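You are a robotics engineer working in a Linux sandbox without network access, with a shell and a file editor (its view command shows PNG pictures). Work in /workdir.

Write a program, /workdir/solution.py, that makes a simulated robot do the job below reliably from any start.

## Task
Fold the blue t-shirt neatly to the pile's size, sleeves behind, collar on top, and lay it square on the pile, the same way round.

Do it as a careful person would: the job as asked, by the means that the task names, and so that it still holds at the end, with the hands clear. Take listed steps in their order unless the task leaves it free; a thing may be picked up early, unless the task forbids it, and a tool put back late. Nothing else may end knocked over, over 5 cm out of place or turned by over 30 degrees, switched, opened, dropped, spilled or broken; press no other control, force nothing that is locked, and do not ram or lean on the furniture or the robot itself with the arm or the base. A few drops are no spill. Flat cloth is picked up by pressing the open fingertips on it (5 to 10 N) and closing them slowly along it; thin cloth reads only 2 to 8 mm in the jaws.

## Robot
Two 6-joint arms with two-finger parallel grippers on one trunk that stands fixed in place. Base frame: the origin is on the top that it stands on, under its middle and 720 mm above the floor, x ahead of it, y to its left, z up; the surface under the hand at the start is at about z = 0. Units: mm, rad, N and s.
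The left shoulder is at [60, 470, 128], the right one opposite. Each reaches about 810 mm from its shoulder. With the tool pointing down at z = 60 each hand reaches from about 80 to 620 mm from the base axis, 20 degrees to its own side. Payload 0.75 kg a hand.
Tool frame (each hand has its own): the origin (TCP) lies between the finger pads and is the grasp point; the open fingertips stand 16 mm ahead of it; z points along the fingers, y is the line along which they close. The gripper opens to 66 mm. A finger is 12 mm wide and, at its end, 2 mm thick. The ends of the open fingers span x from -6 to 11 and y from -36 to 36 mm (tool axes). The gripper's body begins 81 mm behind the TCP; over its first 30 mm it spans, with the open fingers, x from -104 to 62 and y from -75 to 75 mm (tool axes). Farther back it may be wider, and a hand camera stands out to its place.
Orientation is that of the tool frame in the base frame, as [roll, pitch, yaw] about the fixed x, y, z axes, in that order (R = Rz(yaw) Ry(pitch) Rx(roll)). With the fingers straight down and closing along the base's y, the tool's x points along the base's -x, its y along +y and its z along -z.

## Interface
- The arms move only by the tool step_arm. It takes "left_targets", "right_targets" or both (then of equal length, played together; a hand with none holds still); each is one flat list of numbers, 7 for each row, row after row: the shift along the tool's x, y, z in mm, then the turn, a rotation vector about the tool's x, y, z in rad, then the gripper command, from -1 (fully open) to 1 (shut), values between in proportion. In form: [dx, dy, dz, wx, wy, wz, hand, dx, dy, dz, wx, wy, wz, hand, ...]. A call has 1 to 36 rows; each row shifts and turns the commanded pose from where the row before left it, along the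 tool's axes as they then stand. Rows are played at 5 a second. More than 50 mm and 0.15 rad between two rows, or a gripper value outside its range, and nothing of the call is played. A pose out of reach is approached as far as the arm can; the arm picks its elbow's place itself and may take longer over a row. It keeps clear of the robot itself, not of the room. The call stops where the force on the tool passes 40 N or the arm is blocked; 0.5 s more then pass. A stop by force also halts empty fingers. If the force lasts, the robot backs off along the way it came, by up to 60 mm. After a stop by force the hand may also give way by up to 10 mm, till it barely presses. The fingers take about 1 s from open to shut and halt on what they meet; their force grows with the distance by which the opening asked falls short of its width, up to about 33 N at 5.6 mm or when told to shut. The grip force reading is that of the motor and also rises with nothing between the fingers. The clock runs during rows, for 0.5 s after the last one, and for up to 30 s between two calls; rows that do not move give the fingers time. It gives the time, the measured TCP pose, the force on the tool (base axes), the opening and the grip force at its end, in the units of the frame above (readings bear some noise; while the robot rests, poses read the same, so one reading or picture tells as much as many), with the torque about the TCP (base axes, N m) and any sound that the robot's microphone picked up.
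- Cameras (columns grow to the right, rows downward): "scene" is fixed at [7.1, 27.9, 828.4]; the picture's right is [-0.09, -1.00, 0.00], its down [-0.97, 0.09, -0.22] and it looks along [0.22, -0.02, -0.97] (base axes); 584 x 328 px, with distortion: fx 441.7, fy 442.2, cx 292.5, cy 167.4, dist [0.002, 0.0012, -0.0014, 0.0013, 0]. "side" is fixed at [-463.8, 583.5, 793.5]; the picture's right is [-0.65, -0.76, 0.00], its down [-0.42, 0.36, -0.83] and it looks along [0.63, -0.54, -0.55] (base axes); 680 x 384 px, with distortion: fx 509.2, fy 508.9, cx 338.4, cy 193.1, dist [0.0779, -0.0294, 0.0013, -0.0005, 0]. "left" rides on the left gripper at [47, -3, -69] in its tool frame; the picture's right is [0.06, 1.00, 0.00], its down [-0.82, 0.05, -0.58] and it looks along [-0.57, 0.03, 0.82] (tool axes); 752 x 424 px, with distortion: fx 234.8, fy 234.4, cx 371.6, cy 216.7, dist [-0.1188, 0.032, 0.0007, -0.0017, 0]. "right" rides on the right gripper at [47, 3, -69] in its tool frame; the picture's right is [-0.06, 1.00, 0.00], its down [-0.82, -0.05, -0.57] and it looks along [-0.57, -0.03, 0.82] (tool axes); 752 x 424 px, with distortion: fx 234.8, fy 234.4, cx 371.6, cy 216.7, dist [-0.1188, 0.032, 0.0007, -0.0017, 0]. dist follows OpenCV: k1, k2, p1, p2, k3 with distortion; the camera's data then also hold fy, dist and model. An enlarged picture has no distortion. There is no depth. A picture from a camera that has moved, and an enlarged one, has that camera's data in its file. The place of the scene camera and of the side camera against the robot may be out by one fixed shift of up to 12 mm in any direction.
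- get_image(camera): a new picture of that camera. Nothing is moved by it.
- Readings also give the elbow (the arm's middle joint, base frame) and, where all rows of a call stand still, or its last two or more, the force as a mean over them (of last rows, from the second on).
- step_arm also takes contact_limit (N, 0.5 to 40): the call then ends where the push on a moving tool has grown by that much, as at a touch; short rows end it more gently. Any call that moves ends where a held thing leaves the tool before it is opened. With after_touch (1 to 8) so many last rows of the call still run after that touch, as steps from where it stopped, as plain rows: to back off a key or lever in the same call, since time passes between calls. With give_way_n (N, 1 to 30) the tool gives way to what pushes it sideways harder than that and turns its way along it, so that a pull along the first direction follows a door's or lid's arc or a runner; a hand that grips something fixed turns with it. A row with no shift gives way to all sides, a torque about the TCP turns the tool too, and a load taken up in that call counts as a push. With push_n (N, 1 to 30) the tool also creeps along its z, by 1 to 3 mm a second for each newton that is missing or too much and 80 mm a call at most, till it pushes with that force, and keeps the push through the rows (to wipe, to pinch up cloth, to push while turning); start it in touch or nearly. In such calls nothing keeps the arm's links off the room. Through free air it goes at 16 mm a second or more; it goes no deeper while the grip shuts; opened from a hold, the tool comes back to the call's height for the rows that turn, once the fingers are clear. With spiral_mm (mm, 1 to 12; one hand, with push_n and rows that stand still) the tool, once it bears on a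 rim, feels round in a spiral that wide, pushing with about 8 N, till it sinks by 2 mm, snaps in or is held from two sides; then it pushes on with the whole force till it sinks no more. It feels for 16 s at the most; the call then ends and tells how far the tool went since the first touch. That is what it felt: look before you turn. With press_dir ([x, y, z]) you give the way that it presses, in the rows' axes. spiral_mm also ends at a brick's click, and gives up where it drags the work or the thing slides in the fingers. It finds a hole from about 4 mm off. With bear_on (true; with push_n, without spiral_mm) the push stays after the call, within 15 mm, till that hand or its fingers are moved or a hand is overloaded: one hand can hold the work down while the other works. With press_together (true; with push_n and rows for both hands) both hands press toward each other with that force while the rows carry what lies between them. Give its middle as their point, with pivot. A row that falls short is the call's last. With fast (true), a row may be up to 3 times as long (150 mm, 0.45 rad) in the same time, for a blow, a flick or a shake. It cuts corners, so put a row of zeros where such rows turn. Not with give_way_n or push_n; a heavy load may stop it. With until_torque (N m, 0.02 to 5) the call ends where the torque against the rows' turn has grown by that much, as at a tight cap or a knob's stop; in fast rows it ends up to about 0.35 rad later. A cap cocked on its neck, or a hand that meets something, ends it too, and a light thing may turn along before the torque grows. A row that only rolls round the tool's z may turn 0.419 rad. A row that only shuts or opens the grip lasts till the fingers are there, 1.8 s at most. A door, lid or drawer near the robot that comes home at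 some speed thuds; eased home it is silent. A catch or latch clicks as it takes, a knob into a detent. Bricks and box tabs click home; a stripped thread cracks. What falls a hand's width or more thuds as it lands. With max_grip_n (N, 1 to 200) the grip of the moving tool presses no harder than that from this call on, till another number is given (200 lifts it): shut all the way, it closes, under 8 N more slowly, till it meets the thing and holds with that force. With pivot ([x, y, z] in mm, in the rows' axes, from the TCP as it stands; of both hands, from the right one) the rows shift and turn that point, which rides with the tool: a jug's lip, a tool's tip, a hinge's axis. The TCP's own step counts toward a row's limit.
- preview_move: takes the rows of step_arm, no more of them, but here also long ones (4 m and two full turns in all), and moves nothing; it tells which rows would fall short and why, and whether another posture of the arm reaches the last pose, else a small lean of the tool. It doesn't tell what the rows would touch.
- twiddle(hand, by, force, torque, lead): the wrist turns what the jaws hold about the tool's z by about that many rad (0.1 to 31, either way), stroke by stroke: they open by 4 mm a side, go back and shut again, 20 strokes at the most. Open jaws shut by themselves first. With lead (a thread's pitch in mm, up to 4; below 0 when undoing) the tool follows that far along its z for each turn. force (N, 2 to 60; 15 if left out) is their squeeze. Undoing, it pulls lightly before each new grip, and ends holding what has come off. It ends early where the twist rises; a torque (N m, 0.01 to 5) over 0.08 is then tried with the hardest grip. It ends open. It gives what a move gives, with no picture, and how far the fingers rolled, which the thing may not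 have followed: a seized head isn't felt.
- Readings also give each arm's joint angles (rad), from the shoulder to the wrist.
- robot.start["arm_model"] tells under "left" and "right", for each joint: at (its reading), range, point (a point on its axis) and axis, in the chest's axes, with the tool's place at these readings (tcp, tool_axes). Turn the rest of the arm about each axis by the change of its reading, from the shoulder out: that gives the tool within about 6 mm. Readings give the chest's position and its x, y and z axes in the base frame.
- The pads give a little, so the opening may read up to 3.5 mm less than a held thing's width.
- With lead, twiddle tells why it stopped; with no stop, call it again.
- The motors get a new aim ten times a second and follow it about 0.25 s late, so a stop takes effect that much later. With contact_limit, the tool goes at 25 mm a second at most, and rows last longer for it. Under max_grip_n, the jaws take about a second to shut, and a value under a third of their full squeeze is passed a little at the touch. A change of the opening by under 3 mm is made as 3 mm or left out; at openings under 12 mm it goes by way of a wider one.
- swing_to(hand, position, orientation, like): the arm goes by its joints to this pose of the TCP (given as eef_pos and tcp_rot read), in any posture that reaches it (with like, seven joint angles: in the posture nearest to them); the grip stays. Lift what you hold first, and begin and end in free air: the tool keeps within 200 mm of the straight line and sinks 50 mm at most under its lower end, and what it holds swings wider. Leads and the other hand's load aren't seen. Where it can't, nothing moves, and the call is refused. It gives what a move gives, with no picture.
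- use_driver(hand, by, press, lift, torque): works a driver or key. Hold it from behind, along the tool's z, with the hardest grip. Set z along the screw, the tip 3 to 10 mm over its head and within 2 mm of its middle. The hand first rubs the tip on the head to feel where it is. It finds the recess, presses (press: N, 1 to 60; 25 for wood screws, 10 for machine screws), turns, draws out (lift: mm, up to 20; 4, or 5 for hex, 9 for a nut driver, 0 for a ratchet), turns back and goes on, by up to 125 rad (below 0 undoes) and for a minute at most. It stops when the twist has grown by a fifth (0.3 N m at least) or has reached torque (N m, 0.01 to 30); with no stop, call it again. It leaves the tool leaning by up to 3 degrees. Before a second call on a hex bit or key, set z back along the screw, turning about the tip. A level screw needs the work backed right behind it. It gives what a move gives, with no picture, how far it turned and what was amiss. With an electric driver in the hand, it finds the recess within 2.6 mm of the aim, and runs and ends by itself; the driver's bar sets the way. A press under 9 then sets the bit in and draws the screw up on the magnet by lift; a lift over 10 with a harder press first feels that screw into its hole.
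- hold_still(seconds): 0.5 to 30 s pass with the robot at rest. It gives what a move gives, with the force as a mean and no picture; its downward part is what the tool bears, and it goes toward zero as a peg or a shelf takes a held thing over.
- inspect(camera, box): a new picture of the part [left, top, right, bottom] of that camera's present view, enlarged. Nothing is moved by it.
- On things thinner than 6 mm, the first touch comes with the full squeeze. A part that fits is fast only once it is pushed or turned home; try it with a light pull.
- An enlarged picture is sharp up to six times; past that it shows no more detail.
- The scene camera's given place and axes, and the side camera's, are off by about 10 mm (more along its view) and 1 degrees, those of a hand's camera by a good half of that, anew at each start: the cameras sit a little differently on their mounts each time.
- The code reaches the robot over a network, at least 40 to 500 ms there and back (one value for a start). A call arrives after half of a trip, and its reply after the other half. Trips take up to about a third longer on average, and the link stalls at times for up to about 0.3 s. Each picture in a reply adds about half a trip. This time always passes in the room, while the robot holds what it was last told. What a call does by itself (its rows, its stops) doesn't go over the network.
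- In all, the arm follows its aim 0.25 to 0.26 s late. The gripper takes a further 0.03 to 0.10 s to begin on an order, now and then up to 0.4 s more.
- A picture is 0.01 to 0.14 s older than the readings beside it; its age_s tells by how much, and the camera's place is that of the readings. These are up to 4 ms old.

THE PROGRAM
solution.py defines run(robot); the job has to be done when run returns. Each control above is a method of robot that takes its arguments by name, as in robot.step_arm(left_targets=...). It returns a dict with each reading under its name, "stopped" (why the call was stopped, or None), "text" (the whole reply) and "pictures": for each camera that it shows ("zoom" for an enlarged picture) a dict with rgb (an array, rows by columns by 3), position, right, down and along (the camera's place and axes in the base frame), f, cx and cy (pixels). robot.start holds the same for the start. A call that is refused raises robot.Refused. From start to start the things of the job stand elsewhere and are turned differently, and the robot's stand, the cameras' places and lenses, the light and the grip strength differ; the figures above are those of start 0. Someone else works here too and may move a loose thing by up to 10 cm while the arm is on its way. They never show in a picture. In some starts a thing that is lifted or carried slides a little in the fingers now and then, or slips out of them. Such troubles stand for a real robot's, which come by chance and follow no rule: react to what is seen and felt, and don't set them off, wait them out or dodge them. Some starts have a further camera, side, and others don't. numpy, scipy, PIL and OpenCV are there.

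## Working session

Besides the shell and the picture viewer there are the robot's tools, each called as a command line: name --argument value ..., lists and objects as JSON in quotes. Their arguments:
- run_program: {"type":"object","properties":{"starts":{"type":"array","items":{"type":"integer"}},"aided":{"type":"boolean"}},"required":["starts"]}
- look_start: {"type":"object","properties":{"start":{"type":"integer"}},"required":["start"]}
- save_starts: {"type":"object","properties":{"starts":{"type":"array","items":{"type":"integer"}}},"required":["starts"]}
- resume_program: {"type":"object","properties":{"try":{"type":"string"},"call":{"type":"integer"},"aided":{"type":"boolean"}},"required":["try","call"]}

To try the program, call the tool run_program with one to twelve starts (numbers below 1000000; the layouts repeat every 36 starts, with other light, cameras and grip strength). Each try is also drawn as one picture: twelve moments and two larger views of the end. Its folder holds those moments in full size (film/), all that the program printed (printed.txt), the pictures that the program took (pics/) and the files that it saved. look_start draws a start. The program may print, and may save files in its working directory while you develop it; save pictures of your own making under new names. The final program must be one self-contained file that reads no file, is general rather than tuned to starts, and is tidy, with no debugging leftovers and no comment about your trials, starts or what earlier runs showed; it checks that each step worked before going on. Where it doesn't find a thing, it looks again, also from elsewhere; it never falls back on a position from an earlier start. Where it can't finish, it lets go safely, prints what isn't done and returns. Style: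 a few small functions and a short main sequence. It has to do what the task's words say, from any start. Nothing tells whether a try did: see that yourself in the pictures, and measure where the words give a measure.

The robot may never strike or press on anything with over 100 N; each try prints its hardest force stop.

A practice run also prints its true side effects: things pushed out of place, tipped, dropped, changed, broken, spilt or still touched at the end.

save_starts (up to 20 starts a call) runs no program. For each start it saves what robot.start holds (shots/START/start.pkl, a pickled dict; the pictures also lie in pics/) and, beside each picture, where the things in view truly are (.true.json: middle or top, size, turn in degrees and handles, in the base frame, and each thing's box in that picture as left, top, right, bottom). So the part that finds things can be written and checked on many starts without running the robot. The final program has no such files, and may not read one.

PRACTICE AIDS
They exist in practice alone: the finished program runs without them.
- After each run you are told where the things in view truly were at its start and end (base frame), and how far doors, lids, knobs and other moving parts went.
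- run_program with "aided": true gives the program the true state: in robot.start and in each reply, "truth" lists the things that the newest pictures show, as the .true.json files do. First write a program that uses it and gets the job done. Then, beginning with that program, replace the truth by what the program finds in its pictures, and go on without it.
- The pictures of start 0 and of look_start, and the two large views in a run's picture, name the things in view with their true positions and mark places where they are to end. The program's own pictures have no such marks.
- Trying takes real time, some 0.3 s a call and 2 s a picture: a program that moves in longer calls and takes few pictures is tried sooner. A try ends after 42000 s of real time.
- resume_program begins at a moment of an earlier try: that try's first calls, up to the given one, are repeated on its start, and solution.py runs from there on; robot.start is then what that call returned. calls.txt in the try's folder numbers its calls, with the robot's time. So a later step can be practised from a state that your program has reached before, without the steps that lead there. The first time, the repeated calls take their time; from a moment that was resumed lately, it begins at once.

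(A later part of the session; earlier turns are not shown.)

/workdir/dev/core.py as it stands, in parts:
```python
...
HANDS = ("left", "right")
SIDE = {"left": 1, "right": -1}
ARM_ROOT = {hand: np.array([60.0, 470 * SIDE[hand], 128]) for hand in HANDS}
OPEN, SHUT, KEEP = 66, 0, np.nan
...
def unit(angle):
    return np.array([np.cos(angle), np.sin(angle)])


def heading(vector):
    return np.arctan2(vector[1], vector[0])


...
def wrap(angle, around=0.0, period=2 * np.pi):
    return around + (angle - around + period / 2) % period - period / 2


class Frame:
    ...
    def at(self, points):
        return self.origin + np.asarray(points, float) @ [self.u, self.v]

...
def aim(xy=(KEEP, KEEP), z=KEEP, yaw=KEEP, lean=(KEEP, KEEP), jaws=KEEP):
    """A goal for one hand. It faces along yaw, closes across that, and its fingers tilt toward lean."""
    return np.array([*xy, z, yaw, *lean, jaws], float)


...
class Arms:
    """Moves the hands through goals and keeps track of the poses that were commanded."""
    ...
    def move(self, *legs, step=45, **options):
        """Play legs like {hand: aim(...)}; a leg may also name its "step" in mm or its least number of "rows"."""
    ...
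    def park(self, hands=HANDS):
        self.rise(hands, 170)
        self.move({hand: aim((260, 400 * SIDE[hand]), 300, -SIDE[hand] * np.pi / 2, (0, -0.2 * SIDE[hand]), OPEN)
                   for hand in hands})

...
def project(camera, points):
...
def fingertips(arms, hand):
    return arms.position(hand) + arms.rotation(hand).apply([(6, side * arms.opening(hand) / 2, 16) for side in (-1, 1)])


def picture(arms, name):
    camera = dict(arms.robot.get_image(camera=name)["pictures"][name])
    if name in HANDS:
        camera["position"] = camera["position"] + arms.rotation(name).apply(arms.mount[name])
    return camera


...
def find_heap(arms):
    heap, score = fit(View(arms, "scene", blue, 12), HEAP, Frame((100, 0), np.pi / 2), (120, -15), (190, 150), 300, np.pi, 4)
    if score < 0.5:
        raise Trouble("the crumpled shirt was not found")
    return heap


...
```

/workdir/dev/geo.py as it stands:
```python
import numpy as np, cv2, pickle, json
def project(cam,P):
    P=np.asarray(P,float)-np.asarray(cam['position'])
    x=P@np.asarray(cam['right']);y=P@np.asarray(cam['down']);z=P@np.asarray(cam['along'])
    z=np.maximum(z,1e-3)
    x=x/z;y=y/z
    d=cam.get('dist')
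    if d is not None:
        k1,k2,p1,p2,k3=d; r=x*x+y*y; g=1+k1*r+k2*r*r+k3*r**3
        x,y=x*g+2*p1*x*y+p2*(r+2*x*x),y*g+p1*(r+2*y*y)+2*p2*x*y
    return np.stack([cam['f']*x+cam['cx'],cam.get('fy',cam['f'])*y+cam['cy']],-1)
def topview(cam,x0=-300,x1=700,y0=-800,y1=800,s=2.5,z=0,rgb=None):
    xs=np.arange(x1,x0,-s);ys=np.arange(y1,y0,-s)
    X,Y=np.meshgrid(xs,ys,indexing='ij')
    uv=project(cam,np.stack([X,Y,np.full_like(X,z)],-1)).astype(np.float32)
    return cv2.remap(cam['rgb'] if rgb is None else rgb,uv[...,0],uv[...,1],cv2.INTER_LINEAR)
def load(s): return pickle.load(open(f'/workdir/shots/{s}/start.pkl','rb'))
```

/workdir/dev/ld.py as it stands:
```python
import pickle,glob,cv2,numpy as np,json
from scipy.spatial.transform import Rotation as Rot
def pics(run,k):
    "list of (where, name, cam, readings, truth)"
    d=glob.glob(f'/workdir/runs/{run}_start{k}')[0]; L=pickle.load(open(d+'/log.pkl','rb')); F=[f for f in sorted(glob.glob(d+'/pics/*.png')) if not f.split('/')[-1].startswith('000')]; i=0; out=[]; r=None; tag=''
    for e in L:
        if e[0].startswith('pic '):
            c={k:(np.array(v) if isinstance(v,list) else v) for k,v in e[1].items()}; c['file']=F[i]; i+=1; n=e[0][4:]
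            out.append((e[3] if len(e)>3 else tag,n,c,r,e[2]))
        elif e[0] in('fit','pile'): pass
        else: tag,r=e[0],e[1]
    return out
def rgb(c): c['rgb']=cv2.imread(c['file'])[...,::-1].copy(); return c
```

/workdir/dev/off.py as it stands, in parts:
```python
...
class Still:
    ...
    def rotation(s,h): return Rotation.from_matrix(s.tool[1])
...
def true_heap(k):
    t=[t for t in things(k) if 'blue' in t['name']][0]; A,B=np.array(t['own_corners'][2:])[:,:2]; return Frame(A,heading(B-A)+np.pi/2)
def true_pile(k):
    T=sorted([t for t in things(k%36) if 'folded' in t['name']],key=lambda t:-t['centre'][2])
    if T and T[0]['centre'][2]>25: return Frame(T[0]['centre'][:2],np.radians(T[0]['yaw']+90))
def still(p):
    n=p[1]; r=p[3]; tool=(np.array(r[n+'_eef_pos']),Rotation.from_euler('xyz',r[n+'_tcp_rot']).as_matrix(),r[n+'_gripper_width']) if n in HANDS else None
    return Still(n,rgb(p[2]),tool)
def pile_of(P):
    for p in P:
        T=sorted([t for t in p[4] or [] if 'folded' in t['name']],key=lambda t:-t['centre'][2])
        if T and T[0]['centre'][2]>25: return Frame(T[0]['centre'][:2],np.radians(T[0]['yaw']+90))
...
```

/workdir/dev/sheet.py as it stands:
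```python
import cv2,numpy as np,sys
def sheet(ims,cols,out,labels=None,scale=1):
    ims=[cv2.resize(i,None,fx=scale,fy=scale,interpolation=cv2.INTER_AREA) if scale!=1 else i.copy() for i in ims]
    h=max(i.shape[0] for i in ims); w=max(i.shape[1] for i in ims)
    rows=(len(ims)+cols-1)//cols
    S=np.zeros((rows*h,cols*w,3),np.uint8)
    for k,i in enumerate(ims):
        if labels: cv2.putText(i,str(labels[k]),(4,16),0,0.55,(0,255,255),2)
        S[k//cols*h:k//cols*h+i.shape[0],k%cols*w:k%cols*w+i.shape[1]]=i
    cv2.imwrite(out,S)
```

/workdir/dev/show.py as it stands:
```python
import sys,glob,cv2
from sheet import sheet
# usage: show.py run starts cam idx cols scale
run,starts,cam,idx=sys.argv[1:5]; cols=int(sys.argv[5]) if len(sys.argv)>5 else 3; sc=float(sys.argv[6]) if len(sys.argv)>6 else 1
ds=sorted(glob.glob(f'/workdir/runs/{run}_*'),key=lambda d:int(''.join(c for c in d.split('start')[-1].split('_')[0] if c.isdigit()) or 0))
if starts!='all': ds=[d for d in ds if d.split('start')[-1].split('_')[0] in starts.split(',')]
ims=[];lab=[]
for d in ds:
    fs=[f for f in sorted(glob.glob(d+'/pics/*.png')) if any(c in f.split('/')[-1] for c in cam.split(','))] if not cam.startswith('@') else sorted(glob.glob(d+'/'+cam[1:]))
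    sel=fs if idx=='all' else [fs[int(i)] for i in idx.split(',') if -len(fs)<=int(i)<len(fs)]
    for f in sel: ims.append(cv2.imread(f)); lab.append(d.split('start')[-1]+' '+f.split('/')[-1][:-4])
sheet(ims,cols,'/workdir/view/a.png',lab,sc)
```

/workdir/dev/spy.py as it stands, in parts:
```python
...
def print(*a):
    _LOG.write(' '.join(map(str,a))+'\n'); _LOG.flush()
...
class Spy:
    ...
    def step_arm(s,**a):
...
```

View /workdir/view/a.png

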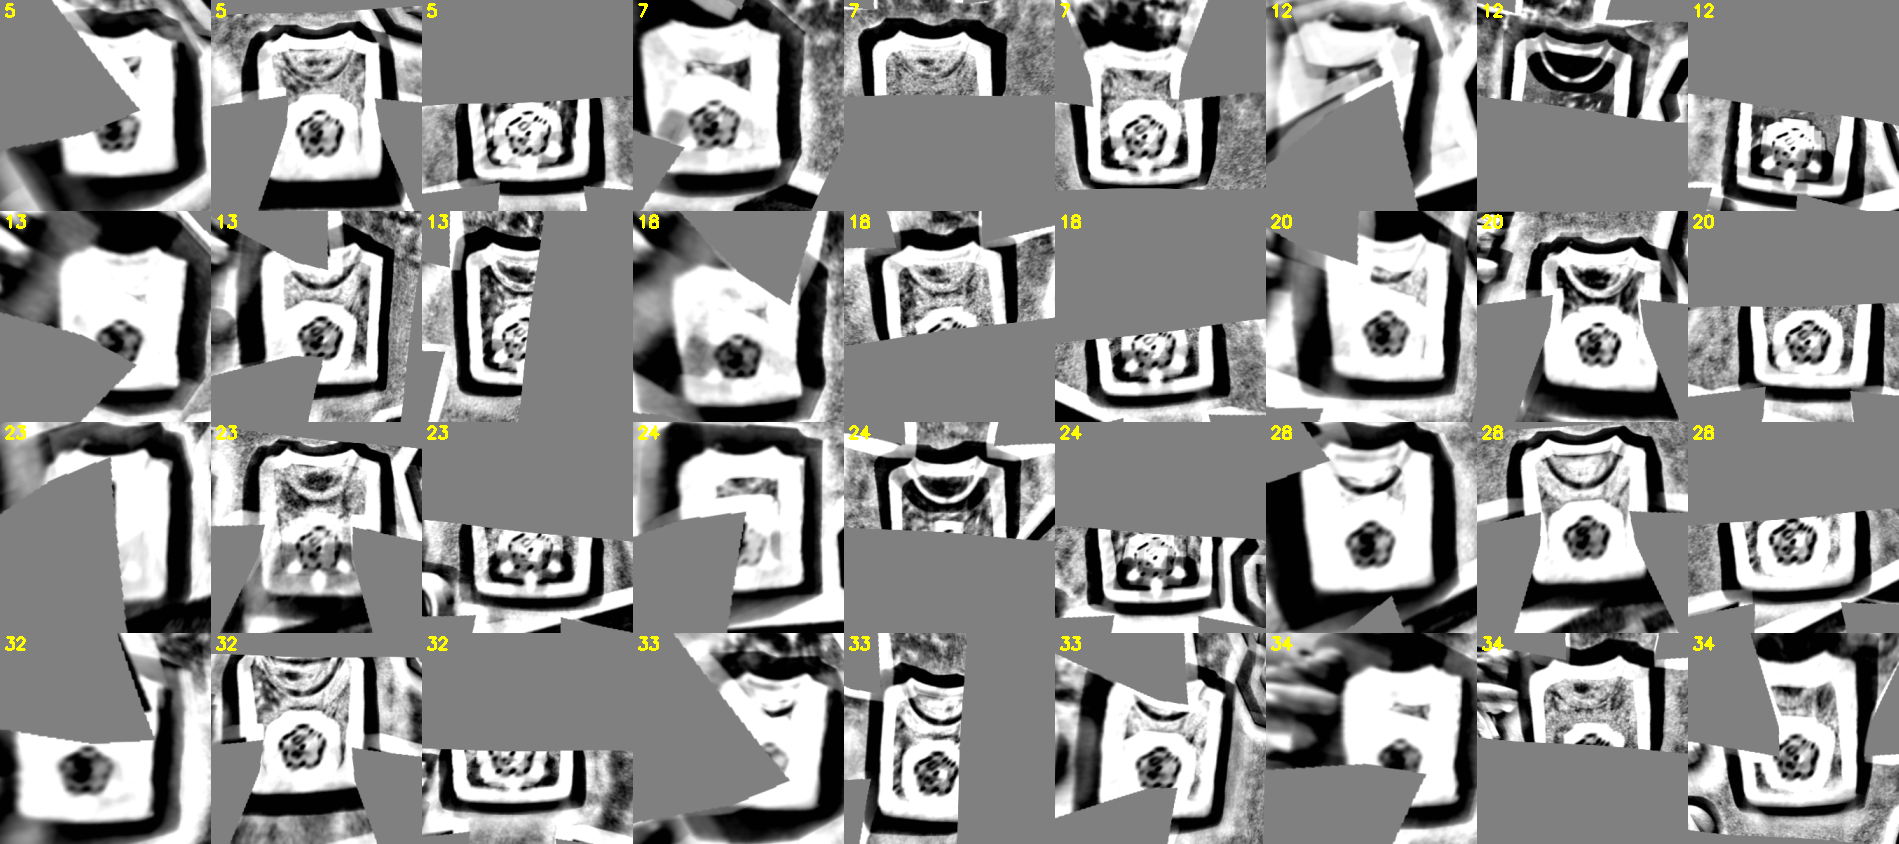

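```bash
cd /workdir/dev; for k in 23 13 20 33; do echo == $k; grep -v TEXT ../runs/016_start$k/log.txt | grep -B4 -E "Not done|CRASH" | cut -c1-150 | head -8; done; python3 - <<'E'
from off import *
for k in range(36):
    F=true_pile(k); H=true_heap(k); print(k,(F.origin.round(),round(np.degrees(wrap(F.angle)))) if F else None,H.at((120,-15)).round(),end=' | ' if k%3<2 else '\n')
E
```

```text
== 23
    r cmd [ 146. -294.  253.] off [-1.7 -3.5  1. ] rot [ 0.5 -0.4  0.1] tilt 41 cross 1 F [0.1, -1.1, 5.4] w 0.0 gf 18
84 lay_on_pile wall 4 clock 128.5 
    l cmd [-112. -160.   69.] off [70.1 -2.4 35.1] rot [ 7.4 12.1 -4.4] tilt 38 cross -7 F [-2.1, -14.2, 2.7] w 0.0 gf 18
    r cmd [-118. -284.   69.] off [63.4 -0.3 40.7] rot [ 0.9 -0.9 -0.6] tilt 44 cross -1 F [2.2, -2.0, 3.8] w 0.0 gf 18
Not done: an arm fell short of its goal
--
    r cmd [ -55. -284.  170.] off [ 1.1 -2.2 -5.4] rot [-0.3 -0.6  0.5] tilt 44 cross -1 F [-1.8, 2.1, -6.1] w 30.0 gf 0
87 park wall 1 clock 133.5 
== 13
    r cmd [ 234. -344.  254.] off [ 0.5  1.6 37.2] rot [-0.2 -0.6 -0. ] tilt 43 cross -1 F [4.4, 2.5, 6.1] w 0.0 gf 17
83 lay_on_pile.trim wall 2 clock 112.1 
    l cmd [ 336. -289.  228.] off [ 4.7 19.3 35. ] rot [ 1.9  1.3 -1.4] tilt 95 cross 76 F [-8.3, 1.7, 10.8] w 0.0 gf 16
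    r cmd [ 234. -346.  217.] off [ 0.1  0.8 36.5] rot [-0.4 -0.6 -0. ] tilt 43 cross -1 F [0.9, 3.8, 6.6] w 0.0 gf 18
Not done: an arm fell short of its goal
84 let_go wall 3 clock 114.4 
    l cmd [ 341. -270.  323.] off [  0.6  -3.  -61.4] rot [ 3.7  2.  -0.5] tilt 99 cross 75 F [5.2, 0.3, -8.3] w 30.1 gf 0
    r cmd [ 234. -345.  313.] off [ -1.1  -0.5 -43.9] rot [0.  0.2 0.1] tilt 43 cross -1 F [-3.3, -0.7, -8.5] w 30.1 gf 0
== 20
    r cmd [354. 276.  69.] off [-15.5  -4.2   6.2] rot [-4.9  5.5  4.1] tilt 79 cross -32 F [1.7, 1.7, -2.8] w 0.0 gf 21
85 lay_on_pile.let_go wall 2 clock 123.9 
    l cmd [337. 400. 130.] off [-25.8  -7.  -34.7] rot [-1.4  0.6  0.3] tilt 44 cross -1 F [0.6, -0.9, -8.0] w 30.1 gf 0
    r cmd [368. 280. 130.] off [-30.2  -7.3 -51.6] rot [-8.2  8.3  5. ] tilt 79 cross -31 F [-1.4, -1.3, 4.6] w 30.1 gf 0
Not done: an arm fell short of its goal
== 33
    r cmd [207. 280. 170.] off [ 1.4 -5.  -6.4] rot [-6.3  2.1  2.2] tilt 66 cross -44 F [-3.5, -8.4, 2.4] w 30.1 gf 0
87 park wall 1 clock 138.9 
    l cmd [260. 400. 300.] off [-165.7  -56.2 -122.6] rot [-16.1 -19.8  57.3] tilt 35 cross 9 F [-0.8, 1.8, -5.0] w 66.0 gf 0
    r cmd [ 260. -400.  300.] off [ -51.4  661.5 -154.2] rot [ 51.6 -20.8  49.8] tilt 62 cross -37 F [7.1, 17.7, -5.6] w 66.0 gf 0
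CRASH Traceback (most recent call last):
0 (array([ 280., -223.]), 12) [229.  77.] | 1 (array([ 222., -250.]), 25) [258.  82.] | 2 (array([ 219., -260.]), 10) [240.  29.]
3 (array([ 188., -274.]), -10) [217.  26.] | 4 (array([163., 210.]), -179) [205. -72.] | 5 (array([140., 219.]), 152) [ 166. -171.]
6 (array([ 192., -247.]), 9) [245.  81.] | 7 (array([ 250., -294.]), 23) [240.  44.] | 8 (array([ 224., -260.]), 30) [255.  92.]
9 (array([170., 185.]), 179) [191. -83.] | 10 (array([231., 267.]), 175) [192. -83.] | 11 (array([127., 233.]), -153) [ 197. -135.]
12 (array([ 144., -208.]), -22) [247.  85.] | 13 (array([ 201., -182.]), 33) [141. 119.] | 14 (array([ 169., -223.]), 19) [202.  78.]
15 (array([ 186., -252.]), -1) [247.  76.] | 16 (array([ 221., -233.]), -19) [152. 117.] | 17 (array([ 220., -252.]), 34) [282.  98.]
18 (array([213., 203.]), -152) [ 160. -111.] | 19 (array([ 188., -237.]), -27) [216. 126.] | 20 (array([230., 285.]), -167) [232. -26.]
21 (array([ 244., -243.]), -25) [231.  73.] | 22 (array([ 179., -224.]), 13) [280.  18.] | 23 (array([  72., -210.]), -16) [202.  60.]
24 (array([ 144., -235.]), -2) [255.  89.] | 25 (array([ 175., -244.]), 34) [175. 136.] | 26 (array([235., 181.]), 173) [ 174. -103.]
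27 (array([260., 229.]), -167) [ 224. -100.] | 28 (array([273., 261.]), 155) [179. -89.] | 29 (array([243., 286.]), -156) [205. -18.]
30 (array([220., 252.]), 153) [231. -49.] | 31 (array([154., 226.]), -176) [191. -33.] | 32 (array([153., 180.]), 171) [212. -80.]
33 None [ 166. -135.] | 34 (array([ 197., -167.]), 14) [188.  85.] | 35 (array([ 228., -244.]), 30) [235.  19.]
```

```bash
cd /workdir/dev; cat > g4.py <<'E'
from off import *
def cal(arms,hand):
    camera, tips, offsets = picture(arms, hand), fingertips(arms, hand), []; sc=[]
    grey, expected = np.log(camera["rgb"].mean(2, dtype=np.float32) + 20), project(camera, tips)
    for side, tip in zip((-1, 1), expected):
        wedge = np.ones((61, 61), np.float32)
        cv2.fillPoly(wedge, [np.array([(0, 0), (60, 30), (60, 70), (18, 70), (-4, 16)]) * (side, 1) + (30, 20)], 0)
        around = cv2.getRectSubPix(grey, (121, 121), (tip[0], tip[1] + 10))
        _, score, _, at = cv2.minMaxLoc(cv2.matchTemplate(around, wedge, cv2.TM_CCOEFF_NORMED)); sc.append(score)
        offsets += [at[0] - 30, at[1] - 30]
    slopes = [(project(camera, tips - axis) - expected).ravel() for axis in arms.rotation(hand).apply(np.eye(3))]
    return np.linalg.lstsq(np.transpose(slopes), offsets, rcond=None)[0],min(sc),offsets
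for k in (5,7,12,20,23,28,32,34):
  for h in HANDS:
    R=[cal(still(p),h) for p in pics('016',k) if p[1]==h]
    M=np.array([r[0] for r in R]); S=np.array([r[1] for r in R]); ok=S>.7
    print(k,h[0],'n',len(S),'ok',ok.sum(),'med',np.median(M[ok],0),'maxdev',np.abs(M[ok]-np.median(M[ok],0)).max(0),'scores',(S*100).astype(int)[:9])
E
python3 g4.py
```

```text
5 l n 19 ok 12 med [-3.1  3.3  3.1] maxdev [1.4 0.8 3.4] scores [64 64 75 91 88 71 78 82 61]
5 r n 10 ok 4 med [-11.6   1.2   3.9] maxdev [1.8 2.1 4.4] scores [65 65 57 51 47 72 83 83 86]
7 l n 11 ok 6 med [-4.   5.2  9. ] maxdev [ 4.3  6.3 17. ] scores [86 86 48 44 54 77 57 56 79]
7 r n 18 ok 13 med [ 3.4 -1.5 -2.4] maxdev [1.1 1.3 1.9] scores [76 76 90 88 85 91 67 83 52]
12 l n 11 ok 3 med [-2.1 -1.8 -1. ] maxdev [0.3 0.2 0.5] scores [79 79 58 56 51 62 65 65 55]
12 r n 18 ok 14 med [ 3.9 -2.  -7.9] maxdev [1.9 0.9 3. ] scores [86 86 94 93 64 71 83 91 64]
20 l n 19 ok 13 med [-0.5 -2.9 -2.8] maxdev [2.4 1.5 1.8] scores [58 58 89 93 88 92 85 65 65]
20 r n 10 ok 4 med [-1.3 -1.1 -6.7] maxdev [0.8 0.4 0.9] scores [68 69 66 65 54 76 79 79 90]
23 l n 11 ok 8 med [ 9.7  4.5 -2.4] maxdev [ 2.1  7.7 21.6] scores [79 79 58 47 47 82 74 74 72]
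23 r n 18 ok 14 med [-4.8 -1.7 -0.2] maxdev [ 2.4  4.8 16.9] scores [88 88 87 73 48 51 77 81 79]
28 l n 19 ok 8 med [-13.6   0.6   6.8] maxdev [1.  1.4 2.7] scores [64 64 80 90 54 69 69 66 62]
28 r n 10 ok 3 med [-10.    4.1  -5.5] maxdev [ 3.5  0.2 10.2] scores [60 60 43 52 53 59 70 72 83]
32 l n 19 ok 13 med [-10.5   1.2   5. ] maxdev [ 1.3  5.  18. ] scores [69 70 89 90 90 79 67 72 69]
32 r n 10 ok 4 med [-13.9   3.9   0.1] maxdev [0.4 0.8 0.6] scores [70 70 63 59 55 62 56 56 79]
34 l n 11 ok 6 med [-0.2  2.2 -7.8] maxdev [0.7 1.1 2.4] scores [84 83 69 69 66 77 68 67 78]
34 r n 18 ok 14 med [-4.5  1.   1.5] maxdev [1.  1.3 2.3] scores [57 56 90 88 90 90 64 70 65]
```

```bash
cd /workdir/dev; grep -v TEXT ../runs/016_start28/log.txt | grep -A40 "lay_on_pile" | cut -c1-130 | head -40; python3 - <<'E'
from off import *
for p in pics('016',28):
    F=pile_of([p])
    if F: print(p[0][:22],F.origin,round(np.degrees(F.angle)),end=' | ')
E
python3 show.py 016 28 @film/*.png all 4 0.7; cat fake.py
```

```text
80 lay_on_pile wall 4 clock 113.5 
    l cmd [226. -70. 105.] off [1.4 2.2 6.1] rot [-0.6 -0.5  0. ] tilt 32 cross -1 F [0.1, -1.4, 4.3] w 66.0 gf 0
    r cmd [350. -82. 105.] off [ 0.2 -0.6  6.7] rot [ 0.4 -0.4 -0.2] tilt 31 cross -0 F [1.1, 0.7, 3.8] w 66.0 gf 0
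  LEVEL the strip [0, 0]
81 lay_on_pile.pinch wall 2 clock 115.2 
    l cmd [226. -70. 105.] off [1.8 2.  5.1] rot [-0.6 -0.5  0. ] tilt 32 cross -1 F [0.1, 1.4, 3.6] w 0.0 gf 24
    r cmd [350. -82. 105.] off [-0.3 -0.6  2.7] rot [-0.  -0.2 -0.1] tilt 31 cross 0 F [-9.1, -8.7, -0.9] w 0.0 gf 26
82 lay_on_pile wall 7 clock 123.1 
    l cmd [153. 391. 254.] off [-2.2  1.8  1.9] rot [-0.5 -0.9 -0.1] tilt 41 cross -5 F [0.6, -0.2, 5.5] w 0.0 gf 24
    r cmd [100. 279. 254.] off [-1.6 -0.1 -3.9] rot [-0.7 -1.  -0.1] tilt 70 cross 13 F [0.8, -10.4, -0.6] w 0.0 gf 26
83 lay_on_pile.trim wall 1 clock 124.0 
    l cmd [155. 390. 252.] off [-1.7  2.5  1.6] rot [-0.4 -0.5 -0.3] tilt 42 cross -4 F [-1.0, 0.1, 4.1] w 0.0 gf 24
    r cmd [102. 279. 258.] off [-1.7  0.4 -2.6] rot [-0.5 -0.2 -0. ] tilt 72 cross 10 F [0.6, -5.8, 2.4] w 0.0 gf 26
84 lay_on_pile wall 4 clock 128.0 
    l cmd [391. 279.  69.] off [-2.2  0.8  2.2] rot [-0.6  0.1  0. ] tilt 44 cross 0 F [-8.7, 2.7, 2.3] w 0.0 gf 24
    r cmd [338. 167.  69.] off [ -8.1   2.7 -11.9] rot [-1.3  0.3  0.8] tilt 42 cross -0 F [7.8, 22.1, -0.5] w 0.0 gf 26
85 lay_on_pile.let_go wall 4 clock 130.3 
    l cmd [405. 273. 130.] off [-2.2 -0.3 -6.9] rot [-0.7  1.1  0.1] tilt 44 cross -1 F [1.3, -0.3, -6.7] w 30.0 gf 0
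    r cmd [352. 161. 130.] off [  0.1  -3.1 -24.8] rot [-2.1  0.6 -0. ] tilt 41 cross -0 F [1.8, 4.7, -7.5] w 30.0 gf 0
86 park.rise wall 1 clock 131.2 
    l cmd [405. 273. 170.] off [-1.6 -0.9 -7. ] rot [-0.8  1.1  0.3] tilt 44 cross -1 F [2.2, -0.5, -6.1] w 30.0 gf 0
    r cmd [352. 161. 170.] off [ -0.4  -2.5 -24.1] rot [-2.   0.5 -0. ] tilt 41 cross -0 F [2.3, 5.1, -4.9] w 30.0 gf 0
87 park wall 3 clock 134.5 
    l cmd [260. 400. 300.] off [ 0.3  0.5 -3.8] rot [-1.3  0.4 -0.2] tilt 13 cross -0 F [2.1, -0.7, -3.4] w 66.0 gf 0
    r cmd [ 260. -400.  300.] off [-0.7  0.6 -3.1] rot [ 0.6  0.4 -0.2] tilt 12 cross 0 F [1.4, 0.8, -5.2] w 66.0 gf 0
88 _finish wall 3 clock 138.1 
    l cmd [290. 480.  45.] off [ 3.3 -2.8  2. ] rot [-0.9 -0.3  0.1] tilt 12 cross -1 F [1.2, 0.7, 5.0] w 43.9 gf 0
    r cmd [ 290. -480.   45.] off [-0.1  1.8  4.3] rot [ 0.7 -0.5  0.2] tilt 12 cross 1 F [0.4, 0.7, 5.4] w 43.9 gf 0
89 _finish wall 2 clock 139.8 stopped in row 4 (right hand): the force on the tool passed its limit at 40 N (the readings are from
    l cmd [290. 480.   9.] off [ 3.2 -3.3  7.8] rot [-0.8 -0.7 -0.5] tilt 12 cross -1 F [-2.5, -0.3, -2.0] w 43.9 gf 0
    r cmd [ 290. -480.    9.] off [ 1.8  1.6 10. ] rot [ 1.  -0.5 -1. ] tilt 12 cross 1 F [-3.5, 0.8, 6.2] w 43.9 gf 0
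CRASH Traceback (most recent call last):
  File "solution.py", line 622, in run
    try: _setup(s); _run(s); _finish(s)
                             ~~~~~~~^^^
  File "solution.py", line 648, in _finish
    a.move({h:aim((290,480*SIDE[h]),100,0,(0.2,0),44) for h in HANDS},{h:aim(z=45) for h in HANDS}); a.move({h:aim(z=z) for h in H
                                                                                                     ~~~~~~^^^^^^^^^^^^^^^^^^^^^^^
  File "solution.py", line 194, in move
    raise Trouble(self.readings["stopped"] or "an arm fell short of its goal")
calibrate.calibrate [273. 261.] 155 | calibrate.calibrate [273. 261.] 155 | find_heap [273. 261.] 155 | find_pile [273. 261.] 155 | find_pile [273. 261.] 155 | measure_pile.find_end. [273. 261.] 155 | measure_pile.find_end. [273. 261.] 155 | measure_pile.find_end. [273. 261.] 155 | measure_pile.find_end. [273. 261.] 155 | take.home_in [273. 261.] 155 | take.home_in [273. 261.] 155 | take.home_in [273. 261.] 155 | take.home_in [273. 261.] 155 | take.home_in [273. 261.] 155 | take.home_in [273. 261.] 155 | take.home_in [273. 261.] 155 | take.home_in [273. 261.] 155 | take.home_in [273. 261.] 155 | take.home_in [273. 261.] 155 | take.home_in [273. 261.] 155 | take.home_in [273. 261.] 155 | measure_strip.find_end [273. 261.] 155 | measure_strip.find_end [273. 261.] 155 | measure_strip.find_end [273. 261.] 155 | measure_strip.find_end [273. 261.] 155 | measure_strip.middle_a [273. 261.] 155 | measure_pile.find_end. [273. 261.] 155 | measure_pile.find_end. [273. 261.] 155 | measure_pile.find_end. [273. 261.] 155 | measure_pile.find_end. [273. 261.] 155 | "dry run of solution.py against a kinematic stand-in (syntax and reach only)"
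import sys,pickle,json,glob,os,numpy as np
from scipy.spatial.transform import Rotation as Rot
class Fake:
    fake=True
    class Refused(Exception): pass
    def __init__(s,k):
        s.start=pickle.load(open(f'/workdir/shots/{k}/start.pkl','rb'))
        s.start['truth']=[t for f in glob.glob(f'/workdir/shots/{k}/pics/*scene.true.json') for t in json.load(open(f))['things']]
        s.r={k:v for k,v in s.start.items() if k!='pictures'}; s.r['stopped']=None; s.r['text']='chest axes'; s.r['clock']=0.
    def step_arm(s,**a):
        for h in('left','right'):
            rows=np.reshape(a.get(h+'_targets',[]),(-1,7)); p=np.array(s.r[h+'_eef_pos'],float); R=Rot.from_euler('xyz',s.r[h+'_tcp_rot'])
            big=3 if a.get('fast') else 1; assert len(rows)<=36
            for r in rows:
                assert np.linalg.norm(r[:3])<=50*big and np.linalg.norm(r[3:6])<=0.15*big and abs(r[6])<=1,r
                p=p+R.apply(r[:3]); R=R*Rot.from_rotvec(r[3:6]); s.r[h+'_gripper_width']=max(3,33*(1-r[6])); s.r[h+'_grip_force']=25*(r[6]==1)
            s.r[h+'_eef_pos']=list(p); s.r[h+'_tcp_rot']=list(R.as_euler('xyz'))
            if len(rows): n=len(rows)
        s.r['clock']=round(s.r['clock']+n*0.2+0.5,1); return dict(s.r)
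    def preview_move(s,**a): return dict(text='',stopped=None)
    def hold_still(s,seconds): return dict(s.r)
    def get_image(s,camera): return dict(s.r,pictures={camera:s.start['pictures'][camera]})
    def inspect(s,camera,box): return dict(s.r,pictures={'zoom':s.start['pictures'][camera]})
os.chdir('/tmp'); ns={}; exec(compile(open('/workdir/solution.py').read(),'solution.py','exec'),ns); ns['run'](Fake(int(sys.argv[1])))
```

View /workdir/view/a.png

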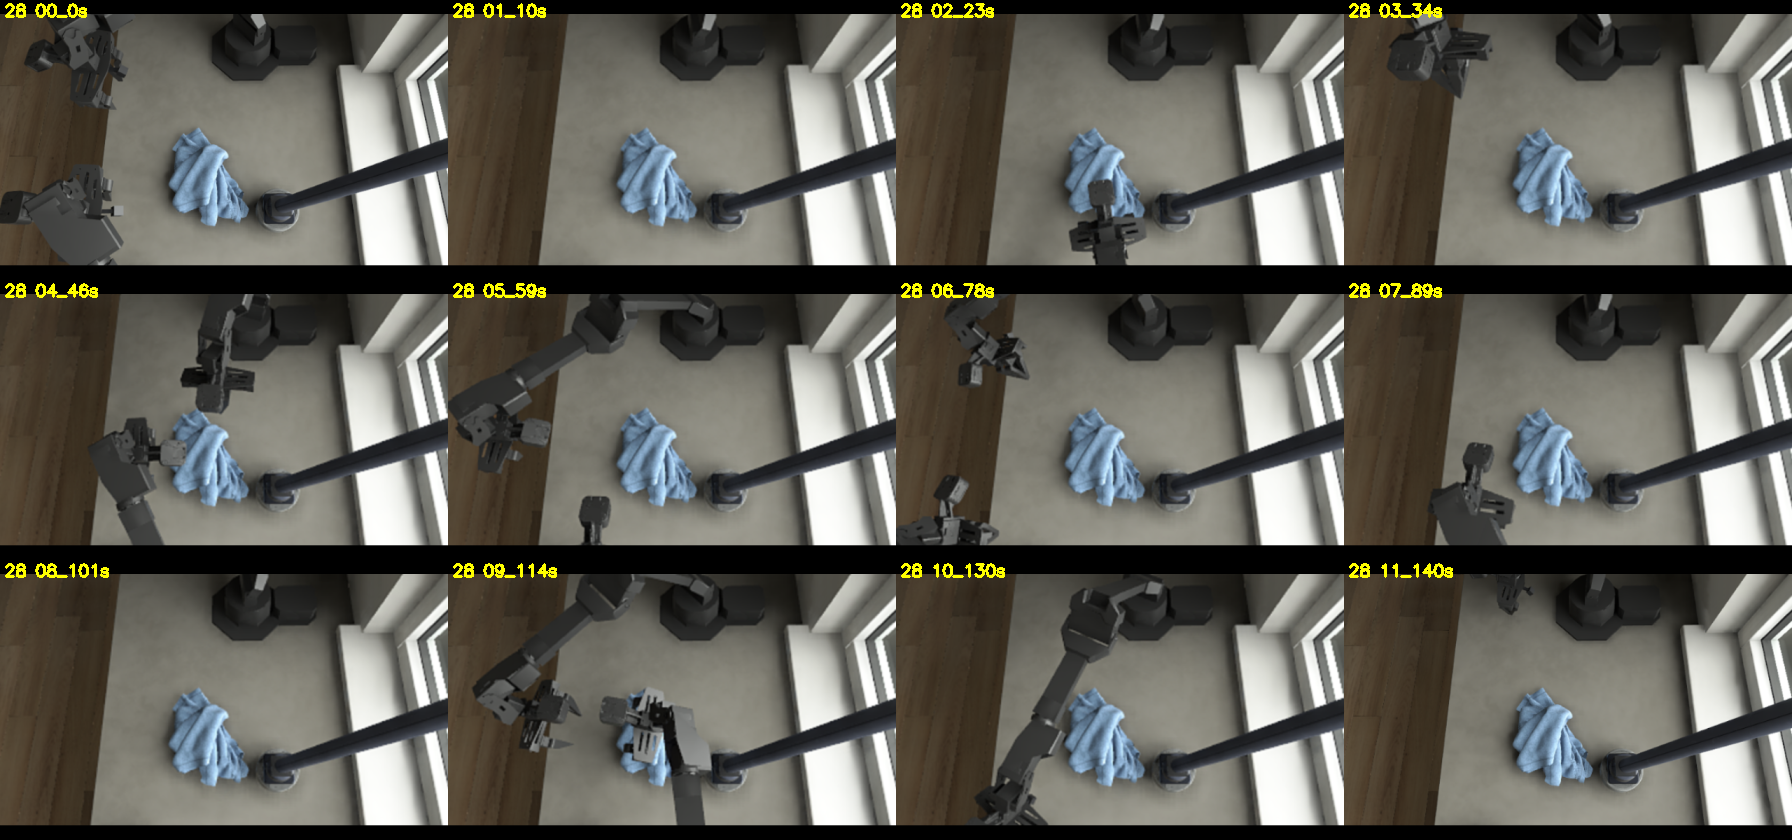

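```bash
cd /workdir/dev; python3 - <<'E'
import pickle,numpy as np
np.set_printoptions(suppress=True,precision=2,linewidth=200)
for k,h in((28,'right'),(20,'right'),(7,'left'),(18,'right')):
    L=pickle.load(open(f'/workdir/runs/016_start{k}/log.pkl','rb')); print(k)
    for e in L:
        if e[0].startswith('lay_on_pile'):
            r=e[1]; print('  ',e[0][:18].ljust(18),np.array(r[h+'_eef_pos']).round(),(np.array(r[h+'_eef_pos'])-e[2][h][:3]).round(),np.array(r[h+'_joint angles']),np.array(r[h+'_elbow']).round(),r[h+'_force'])
s=pickle.load(open('/workdir/shots/0/start.pkl','rb')); 
for j in s['arm_model']['right']['joints'] if 'joints' in s['arm_model']['right'] else [s['arm_model']['right']]: print(j)
E
grep -B1 -A3 TEXT ../runs/016_start28/log.txt | grep TEXT | cut -c1-420 | tail -5
```

```text
28
   lay_on_pile        [350. -83. 112.] [ 0. -1. 32.] [ 0.76  0.73  0.    0.94  0.42  1.82 -2.24] [ 236. -301.  312.] [1.1, 0.7, 3.8]
   lay_on_pile.pinch  [349. -83. 108.] [-0. -1. 63.] [ 0.76  0.74  0.    0.94  0.42  1.81 -2.24] [ 237. -300.  310.] [-9.1, -8.7, -0.9]
   lay_on_pile        [ 99. 279. 250.] [-2. -0. -4.] [ 1.56  0.87  0.    0.56 -0.34  0.53  0.6 ] [  62. -202.  276.] [0.8, -10.4, -0.6]
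   lay_on_pile.trim   [100. 280. 255.] [-2.  0. -3.] [ 1.58  0.88  0.    0.56 -0.53  0.52  0.74] [  56. -201.  274.] [0.6, -5.8, 2.4]
   lay_on_pile        [330. 170.  57.] [ -8.   3. -12.] [ 1.18  0.88  0.    0.91 -0.05  0.62  0.06] [ 163. -221.  273.] [7.8, 22.1, -0.5]
   lay_on_pile.let_go [352. 158. 105.] [  0.  -3. -25.] [ 1.14  0.84  0.    0.82 -0.01  0.77  0.01] [ 170. -231.  284.] [1.8, 4.7, -7.5]
20
   lay_on_pile        [350. -46. 111.] [ 1.  1. 31.] [ 0.81  0.89  0.    0.65  0.45  1.92 -2.14] [ 246. -274.  272.] [1.2, 1.0, 4.4]
   lay_on_pile.pinch  [350. -46. 109.] [ 1.  1. 64.] [ 0.81  0.89  0.    0.65  0.45  1.92 -2.14] [ 246. -274.  271.] [-0.2, -0.1, 2.6]
   lay_on_pile        [ 98. 211. 252.] [-1.  1. -2.] [ 1.44  0.76  0.    0.54  0.3   1.04 -0.44] [  93. -222.  304.] [-1.0, -2.1, 1.7]
   lay_on_pile.trim   [ 98. 210. 252.] [-3.  2. -3.] [ 1.44  0.76  0.    0.53  0.3   1.05 -0.44] [  93. -222.  304.] [-4.1, -22.7, -8.0]
   lay_on_pile        [338. 272.  75.] [-15.  -4.   6.] [ 1.19  1.23  0.    0.53  1.66  0.09 -2.24] [ 173. -189.  171.] [1.7, 1.7, -2.8]
   lay_on_pile.let_go [338. 273.  78.] [-30.  -7. -52.] [ 1.19  1.23  0.    0.52  1.6   0.09 -2.17] [ 173. -189.  171.] [-1.4, -1.3, 4.6]
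7
   lay_on_pile        [360. 151. 113.] [ 3. -3. 33.] [ 0.6   0.45  0.    1.42  0.49  1.52 -2.1 ] [212. 366. 372.] [2.5, -1.3, 5.5]
   lay_on_pile.pinch  [359. 152. 110.] [ 2. -3. 65.] [ 0.6   0.45  0.    1.43  0.49  1.51 -2.11] [212. 366. 372.] [-3.3, 3.2, 1.3]
   lay_on_pile        [ 399. -139.  253.] [ 1.  0. -1.] [ 1.05  0.78  0.    0.52  0.05  0.96 -0.1 ] [186. 250. 299.] [-12.7, 23.6, -9.6]
   lay_on_pile.trim   [ 397. -142.  254.] [ 0. -2. -1.] [ 1.04  0.79  0.    0.51  0.1   0.95 -0.12] [188. 250. 298.] [6.0, -10.2, 6.3]
   lay_on_pile        [ 161. -247.   67.] [ 2.  1. -2.] [ 1.5   1.06  0.    0.55 -0.34  0.81  0.49] [ 81. 180. 222.] [-1.7, 16.2, 1.6]
   lay_on_pile.let_go [ 147. -254.  104.] [  2.   0. -26.] [ 1.52  1.02  0.    0.53 -0.34  0.81  0.5 ] [ 75. 183. 233.] [0.4, 3.1, -6.2]
18
   lay_on_pile        [ 350. -137.  110.] [ 0.  0. 30.] [ 0.69  0.58  0.    1.21  0.38  1.74 -2.36] [ 226. -334.  346.] [2.3, 1.5, 4.4]
   lay_on_pile.pinch  [ 350. -138.  107.] [ 0. -0. 62.] [ 0.69  0.59  0.    1.21  0.38  1.74 -2.37] [ 227. -333.  345.] [0.6, 0.0, 3.5]
   lay_on_pile        [113.  78. 240.] [ -1.   3. -14.] [ 1.31  0.3   0.    1.28  0.54  1.05 -0.88] [  98. -328.  396.] [4.4, 18.9, 4.3]
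   lay_on_pile.trim   [112.  75. 248.] [ -2.   2. -20.] [ 1.31  0.3   0.    1.27  0.53  1.08 -0.87] [  97. -330.  397.] [-1.1, 1.5, -8.2]
   lay_on_pile        [348. 194.  67.] [-0. -1. -2.] [ 1.02  1.1   0.    0.53  0.72  0.86 -1.32] [ 213. -218.  209.] [-6.3, -9.9, 2.1]
   lay_on_pile.let_go [361. 201. 102.] [ -1.  -0. -28.] [ 1.01  1.07  0.    0.54  0.79  0.79 -1.39] [ 215. -222.  219.] [10.1, 15.2, -5.5]
{'at': [1.08821, 0.64717, 0.0, 0.42132, -0.00017, 2.08305, 1.08455], 'range': [[-3.05433, 3.05433], [-1.81514, 1.22173], [0.0, 0.0], [0.03491, 3.10669], [-3.05433, 3.05433], [-1.8326, 2.19911], [-3.05433, 3.05433]], 'point': [[60.0, -470.0, -48.0], [60.0, -470.0, 0.0], [60.0, -470.0, 0.0], [166.0, -267.7, 203.5], [247.3, -112.4, 299.7], [288.0, -34.7, 347.9], [287.5, -35.7, 243.1]], 'axis': [[0.0, 0.0, 1.0], [-0.8858, 0.464, 0.0], [0.0, 0.0, 0.0], [-0.8858, 0.464, 0.0], [0.4067, 0.7765, 0.4814], [-0.8858, 0.4641, -0.0002], [-0.0045, -0.009, -0.9999]], 'slides': [False, False, False, False, False, False, False], 'tcp': [287.2, -36.5, 148.1], 'tool_axes': [[-1.0, -0.0028, 0.0037], [-0.0029, 1.0, -0.009], [-0.0037, -0.009, -1.0]]}
    TEXT stops so far: 1, the hardest at 40 N stopped in row 4 (right hand): the force on the tool passed its limit at 40 N (the readings are from after the stop); the commanded pose is now the measured one
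```

```bash
cd /workdir/dev
cat > exa.py <<'E'
def _setup(s): pass
def _run(s):
    a=Arms(s); a.park(); heap=find_heap(a); way=-np.sign(heap.u[1]); h='left' if way<0 else 'right'; S=SIDE[h]
    for xy,lean in(((290,480*S),.2),((350,330*S),.5),((370,-50*S),.55)):
        yaw=heading(np.array(xy)-ARM_ROOT[h][:2]); print('AT',xy)
        a.move({h:aim(xy,120,yaw,unit(yaw)*lean,44)},{h:aim(z=30)}); a.move({h:aim(z=100)})
        for push,n in((4,6),(8,6)):
            a.move({h:aim(z=28,jaws=44)},step=20)
            down=a.sent[h][1].inv().apply([0,0,-1]).tolist(); print('PUSH',push)
            a.move(dict({h:aim()},rows=n),push_n=push,press_dir=down)
            a.move({h:aim(z=100)}); a.move({h:aim(z=28,jaws=44)},step=20); print('PUSH+SHUT',push)
            a.move(dict({h:aim()},rows=n),{h:aim(jaws=SHUT)},push_n=push,press_dir=down,max_grip_n=25); print(a.readings['text'][:0])
            a.move(dict({h:aim()},rows=2))
            a.move({h:aim(z=100)})
    print('SHORT'); a.move({h:aim((300,400*S),300,0,(0,0),44)}); a.move({h:aim(z=320)}); a.move({h:aim(z=300)})
    for dz,n in((-40,4),(40,4)):
        r=s.step_arm(**{h+'_targets':[0,0,dz,0,0,0,0]*n}); print(r['text'][:300])
E
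cat core.py spy.py exa.py > ../solution.py; python3 fake.py 0; tail -3 /tmp/log.txt
```

```text
chest axes
WARN 
total wall 0
```

run_program --starts '[0,4,18,23]' --aided true

```text
start 0: the program ran to its end; ended at 74 s after 46 calls; force stops 0; side effects: none; picture: runs/017_start0/film.png
truly, at the start (base frame, mm): blue t-shirt middle [229.0, 65.0, 25.0], its own corners (two of the hem, then the upper outer ends) [[196.0, 89.0, 2.0], [222.0, 31.0, 39.0], [220.0, -44.0, 18.0], [208.0, 180.0, 1.0]], the middle of its top edge [329.0, -20.0, 5.0], 23% lying open; folded t-shirt middle [280.0, -223.0, 31.0], turned -78.0 degrees; folded t-shirt middle [290.0, -211.0, 10.0], turned -81.0 degrees
truly, at the end (base frame, mm): blue t-shirt middle [229.0, 65.0, 25.0], its own corners (two of the hem, then the upper outer ends) [[196.0, 89.0, 2.0], [222.0, 31.0, 39.0], [220.0, -44.0, 18.0], [208.0, 180.0, 1.0]], the middle of its top edge [329.0, -20.0, 5.0], 23% lying open; folded t-shirt middle [290.0, -211.0, 10.0], turned -81.0 degrees; folded t-shirt middle [280.0, -223.0, 31.0], turned -78.0 degrees

start 4: the program ran to its end; ended at 73 s after 46 calls; force stops 0; side effects: none; picture: runs/017_start4/film.png
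truly, at the start (base frame, mm): blue t-shirt middle [202.0, -61.0, 25.0], its own corners (two of the hem, then the upper outer ends) [[240.0, -75.0, 2.0], [199.0, -27.0, 39.0], [178.0, 46.0, 18.0], [255.0, -166.0, 1.0]], the middle of its top edge [82.0, -9.0, 5.0], 22% lying open; folded t-shirt middle [163.0, 210.0, 31.0], turned 91.0 degrees
truly, at the end (base frame, mm): blue t-shirt middle [202.0, -61.0, 25.0], its own corners (two of the hem, then the upper outer ends) [[240.0, -75.0, 2.0], [199.0, -27.0, 39.0], [178.0, 46.0, 18.0], [255.0, -166.0, 1.0]], the middle of its top edge [82.0, -9.0, 5.0], 22% lying open; folded t-shirt middle [163.0, 210.0, 31.0], turned 91.0 degrees; folded t-shirt middle [153.0, 206.0, 10.0], turned 88.0 degrees

start 18: the program ran to its end; ended at 85 s after 55 calls; force stops 0; side effects: none; picture: runs/017_start18/film.png
truly, at the start (base frame, mm): blue t-shirt middle [160.0, -99.0, 25.0], its own corners (two of the hem, then the upper outer ends) [[193.0, -123.0, 2.0], [167.0, -65.0, 39.0], [168.0, 10.0, 18.0], [181.0, -214.0, 1.0]], the middle of its top edge [60.0, -15.0, 5.0], 23% lying open; folded t-shirt middle [213.0, 203.0, 31.0], turned 118.0 degrees; folded t-shirt middle [207.0, 199.0, 10.0], turned 115.0 degrees
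truly, at the end (base frame, mm): blue t-shirt middle [160.0, -99.0, 25.0], its own corners (two of the hem, then the upper outer ends) [[193.0, -123.0, 2.0], [167.0, -65.0, 39.0], [168.0, 10.0, 18.0], [181.0, -214.0, 1.0]], the middle of its top edge [60.0, -15.0, 5.0], 23% lying open; folded t-shirt middle [213.0, 203.0, 31.0], turned 118.0 degrees; folded t-shirt middle [207.0, 199.0, 10.0], turned 115.0 degrees

start 23: the program ran to its end; ended at 59 s after 36 calls; force stops 0; side effects: none; picture: runs/017_start23/film.png
truly, at the start (base frame, mm): blue t-shirt middle [205.0, 48.0, 25.0], its own corners (two of the hem, then the upper outer ends) [[167.0, 62.0, 2.0], [208.0, 14.0, 39.0], [229.0, -58.0, 18.0], [152.0, 152.0, 1.0]], the middle of its top edge [326.0, -3.0, 5.0], 22% lying open; folded t-shirt middle [72.0, -210.0, 31.0], turned -106.0 degrees; folded t-shirt middle [81.0, -210.0, 10.0], turned -109.0 degrees
truly, at the end (base frame, mm): blue t-shirt middle [205.0, 48.0, 25.0], its own corners (two of the hem, then the upper outer ends) [[167.0, 62.0, 2.0], [208.0, 14.0, 39.0], [229.0, -58.0, 18.0], [152.0, 152.0, 1.0]], the middle of its top edge [326.0, -3.0, 5.0], 22% lying open; folded t-shirt middle [81.0, -210.0, 10.0], turned -109.0 degrees; folded t-shirt middle [72.0, -210.0, 31.0], turned -106.0 degrees
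```

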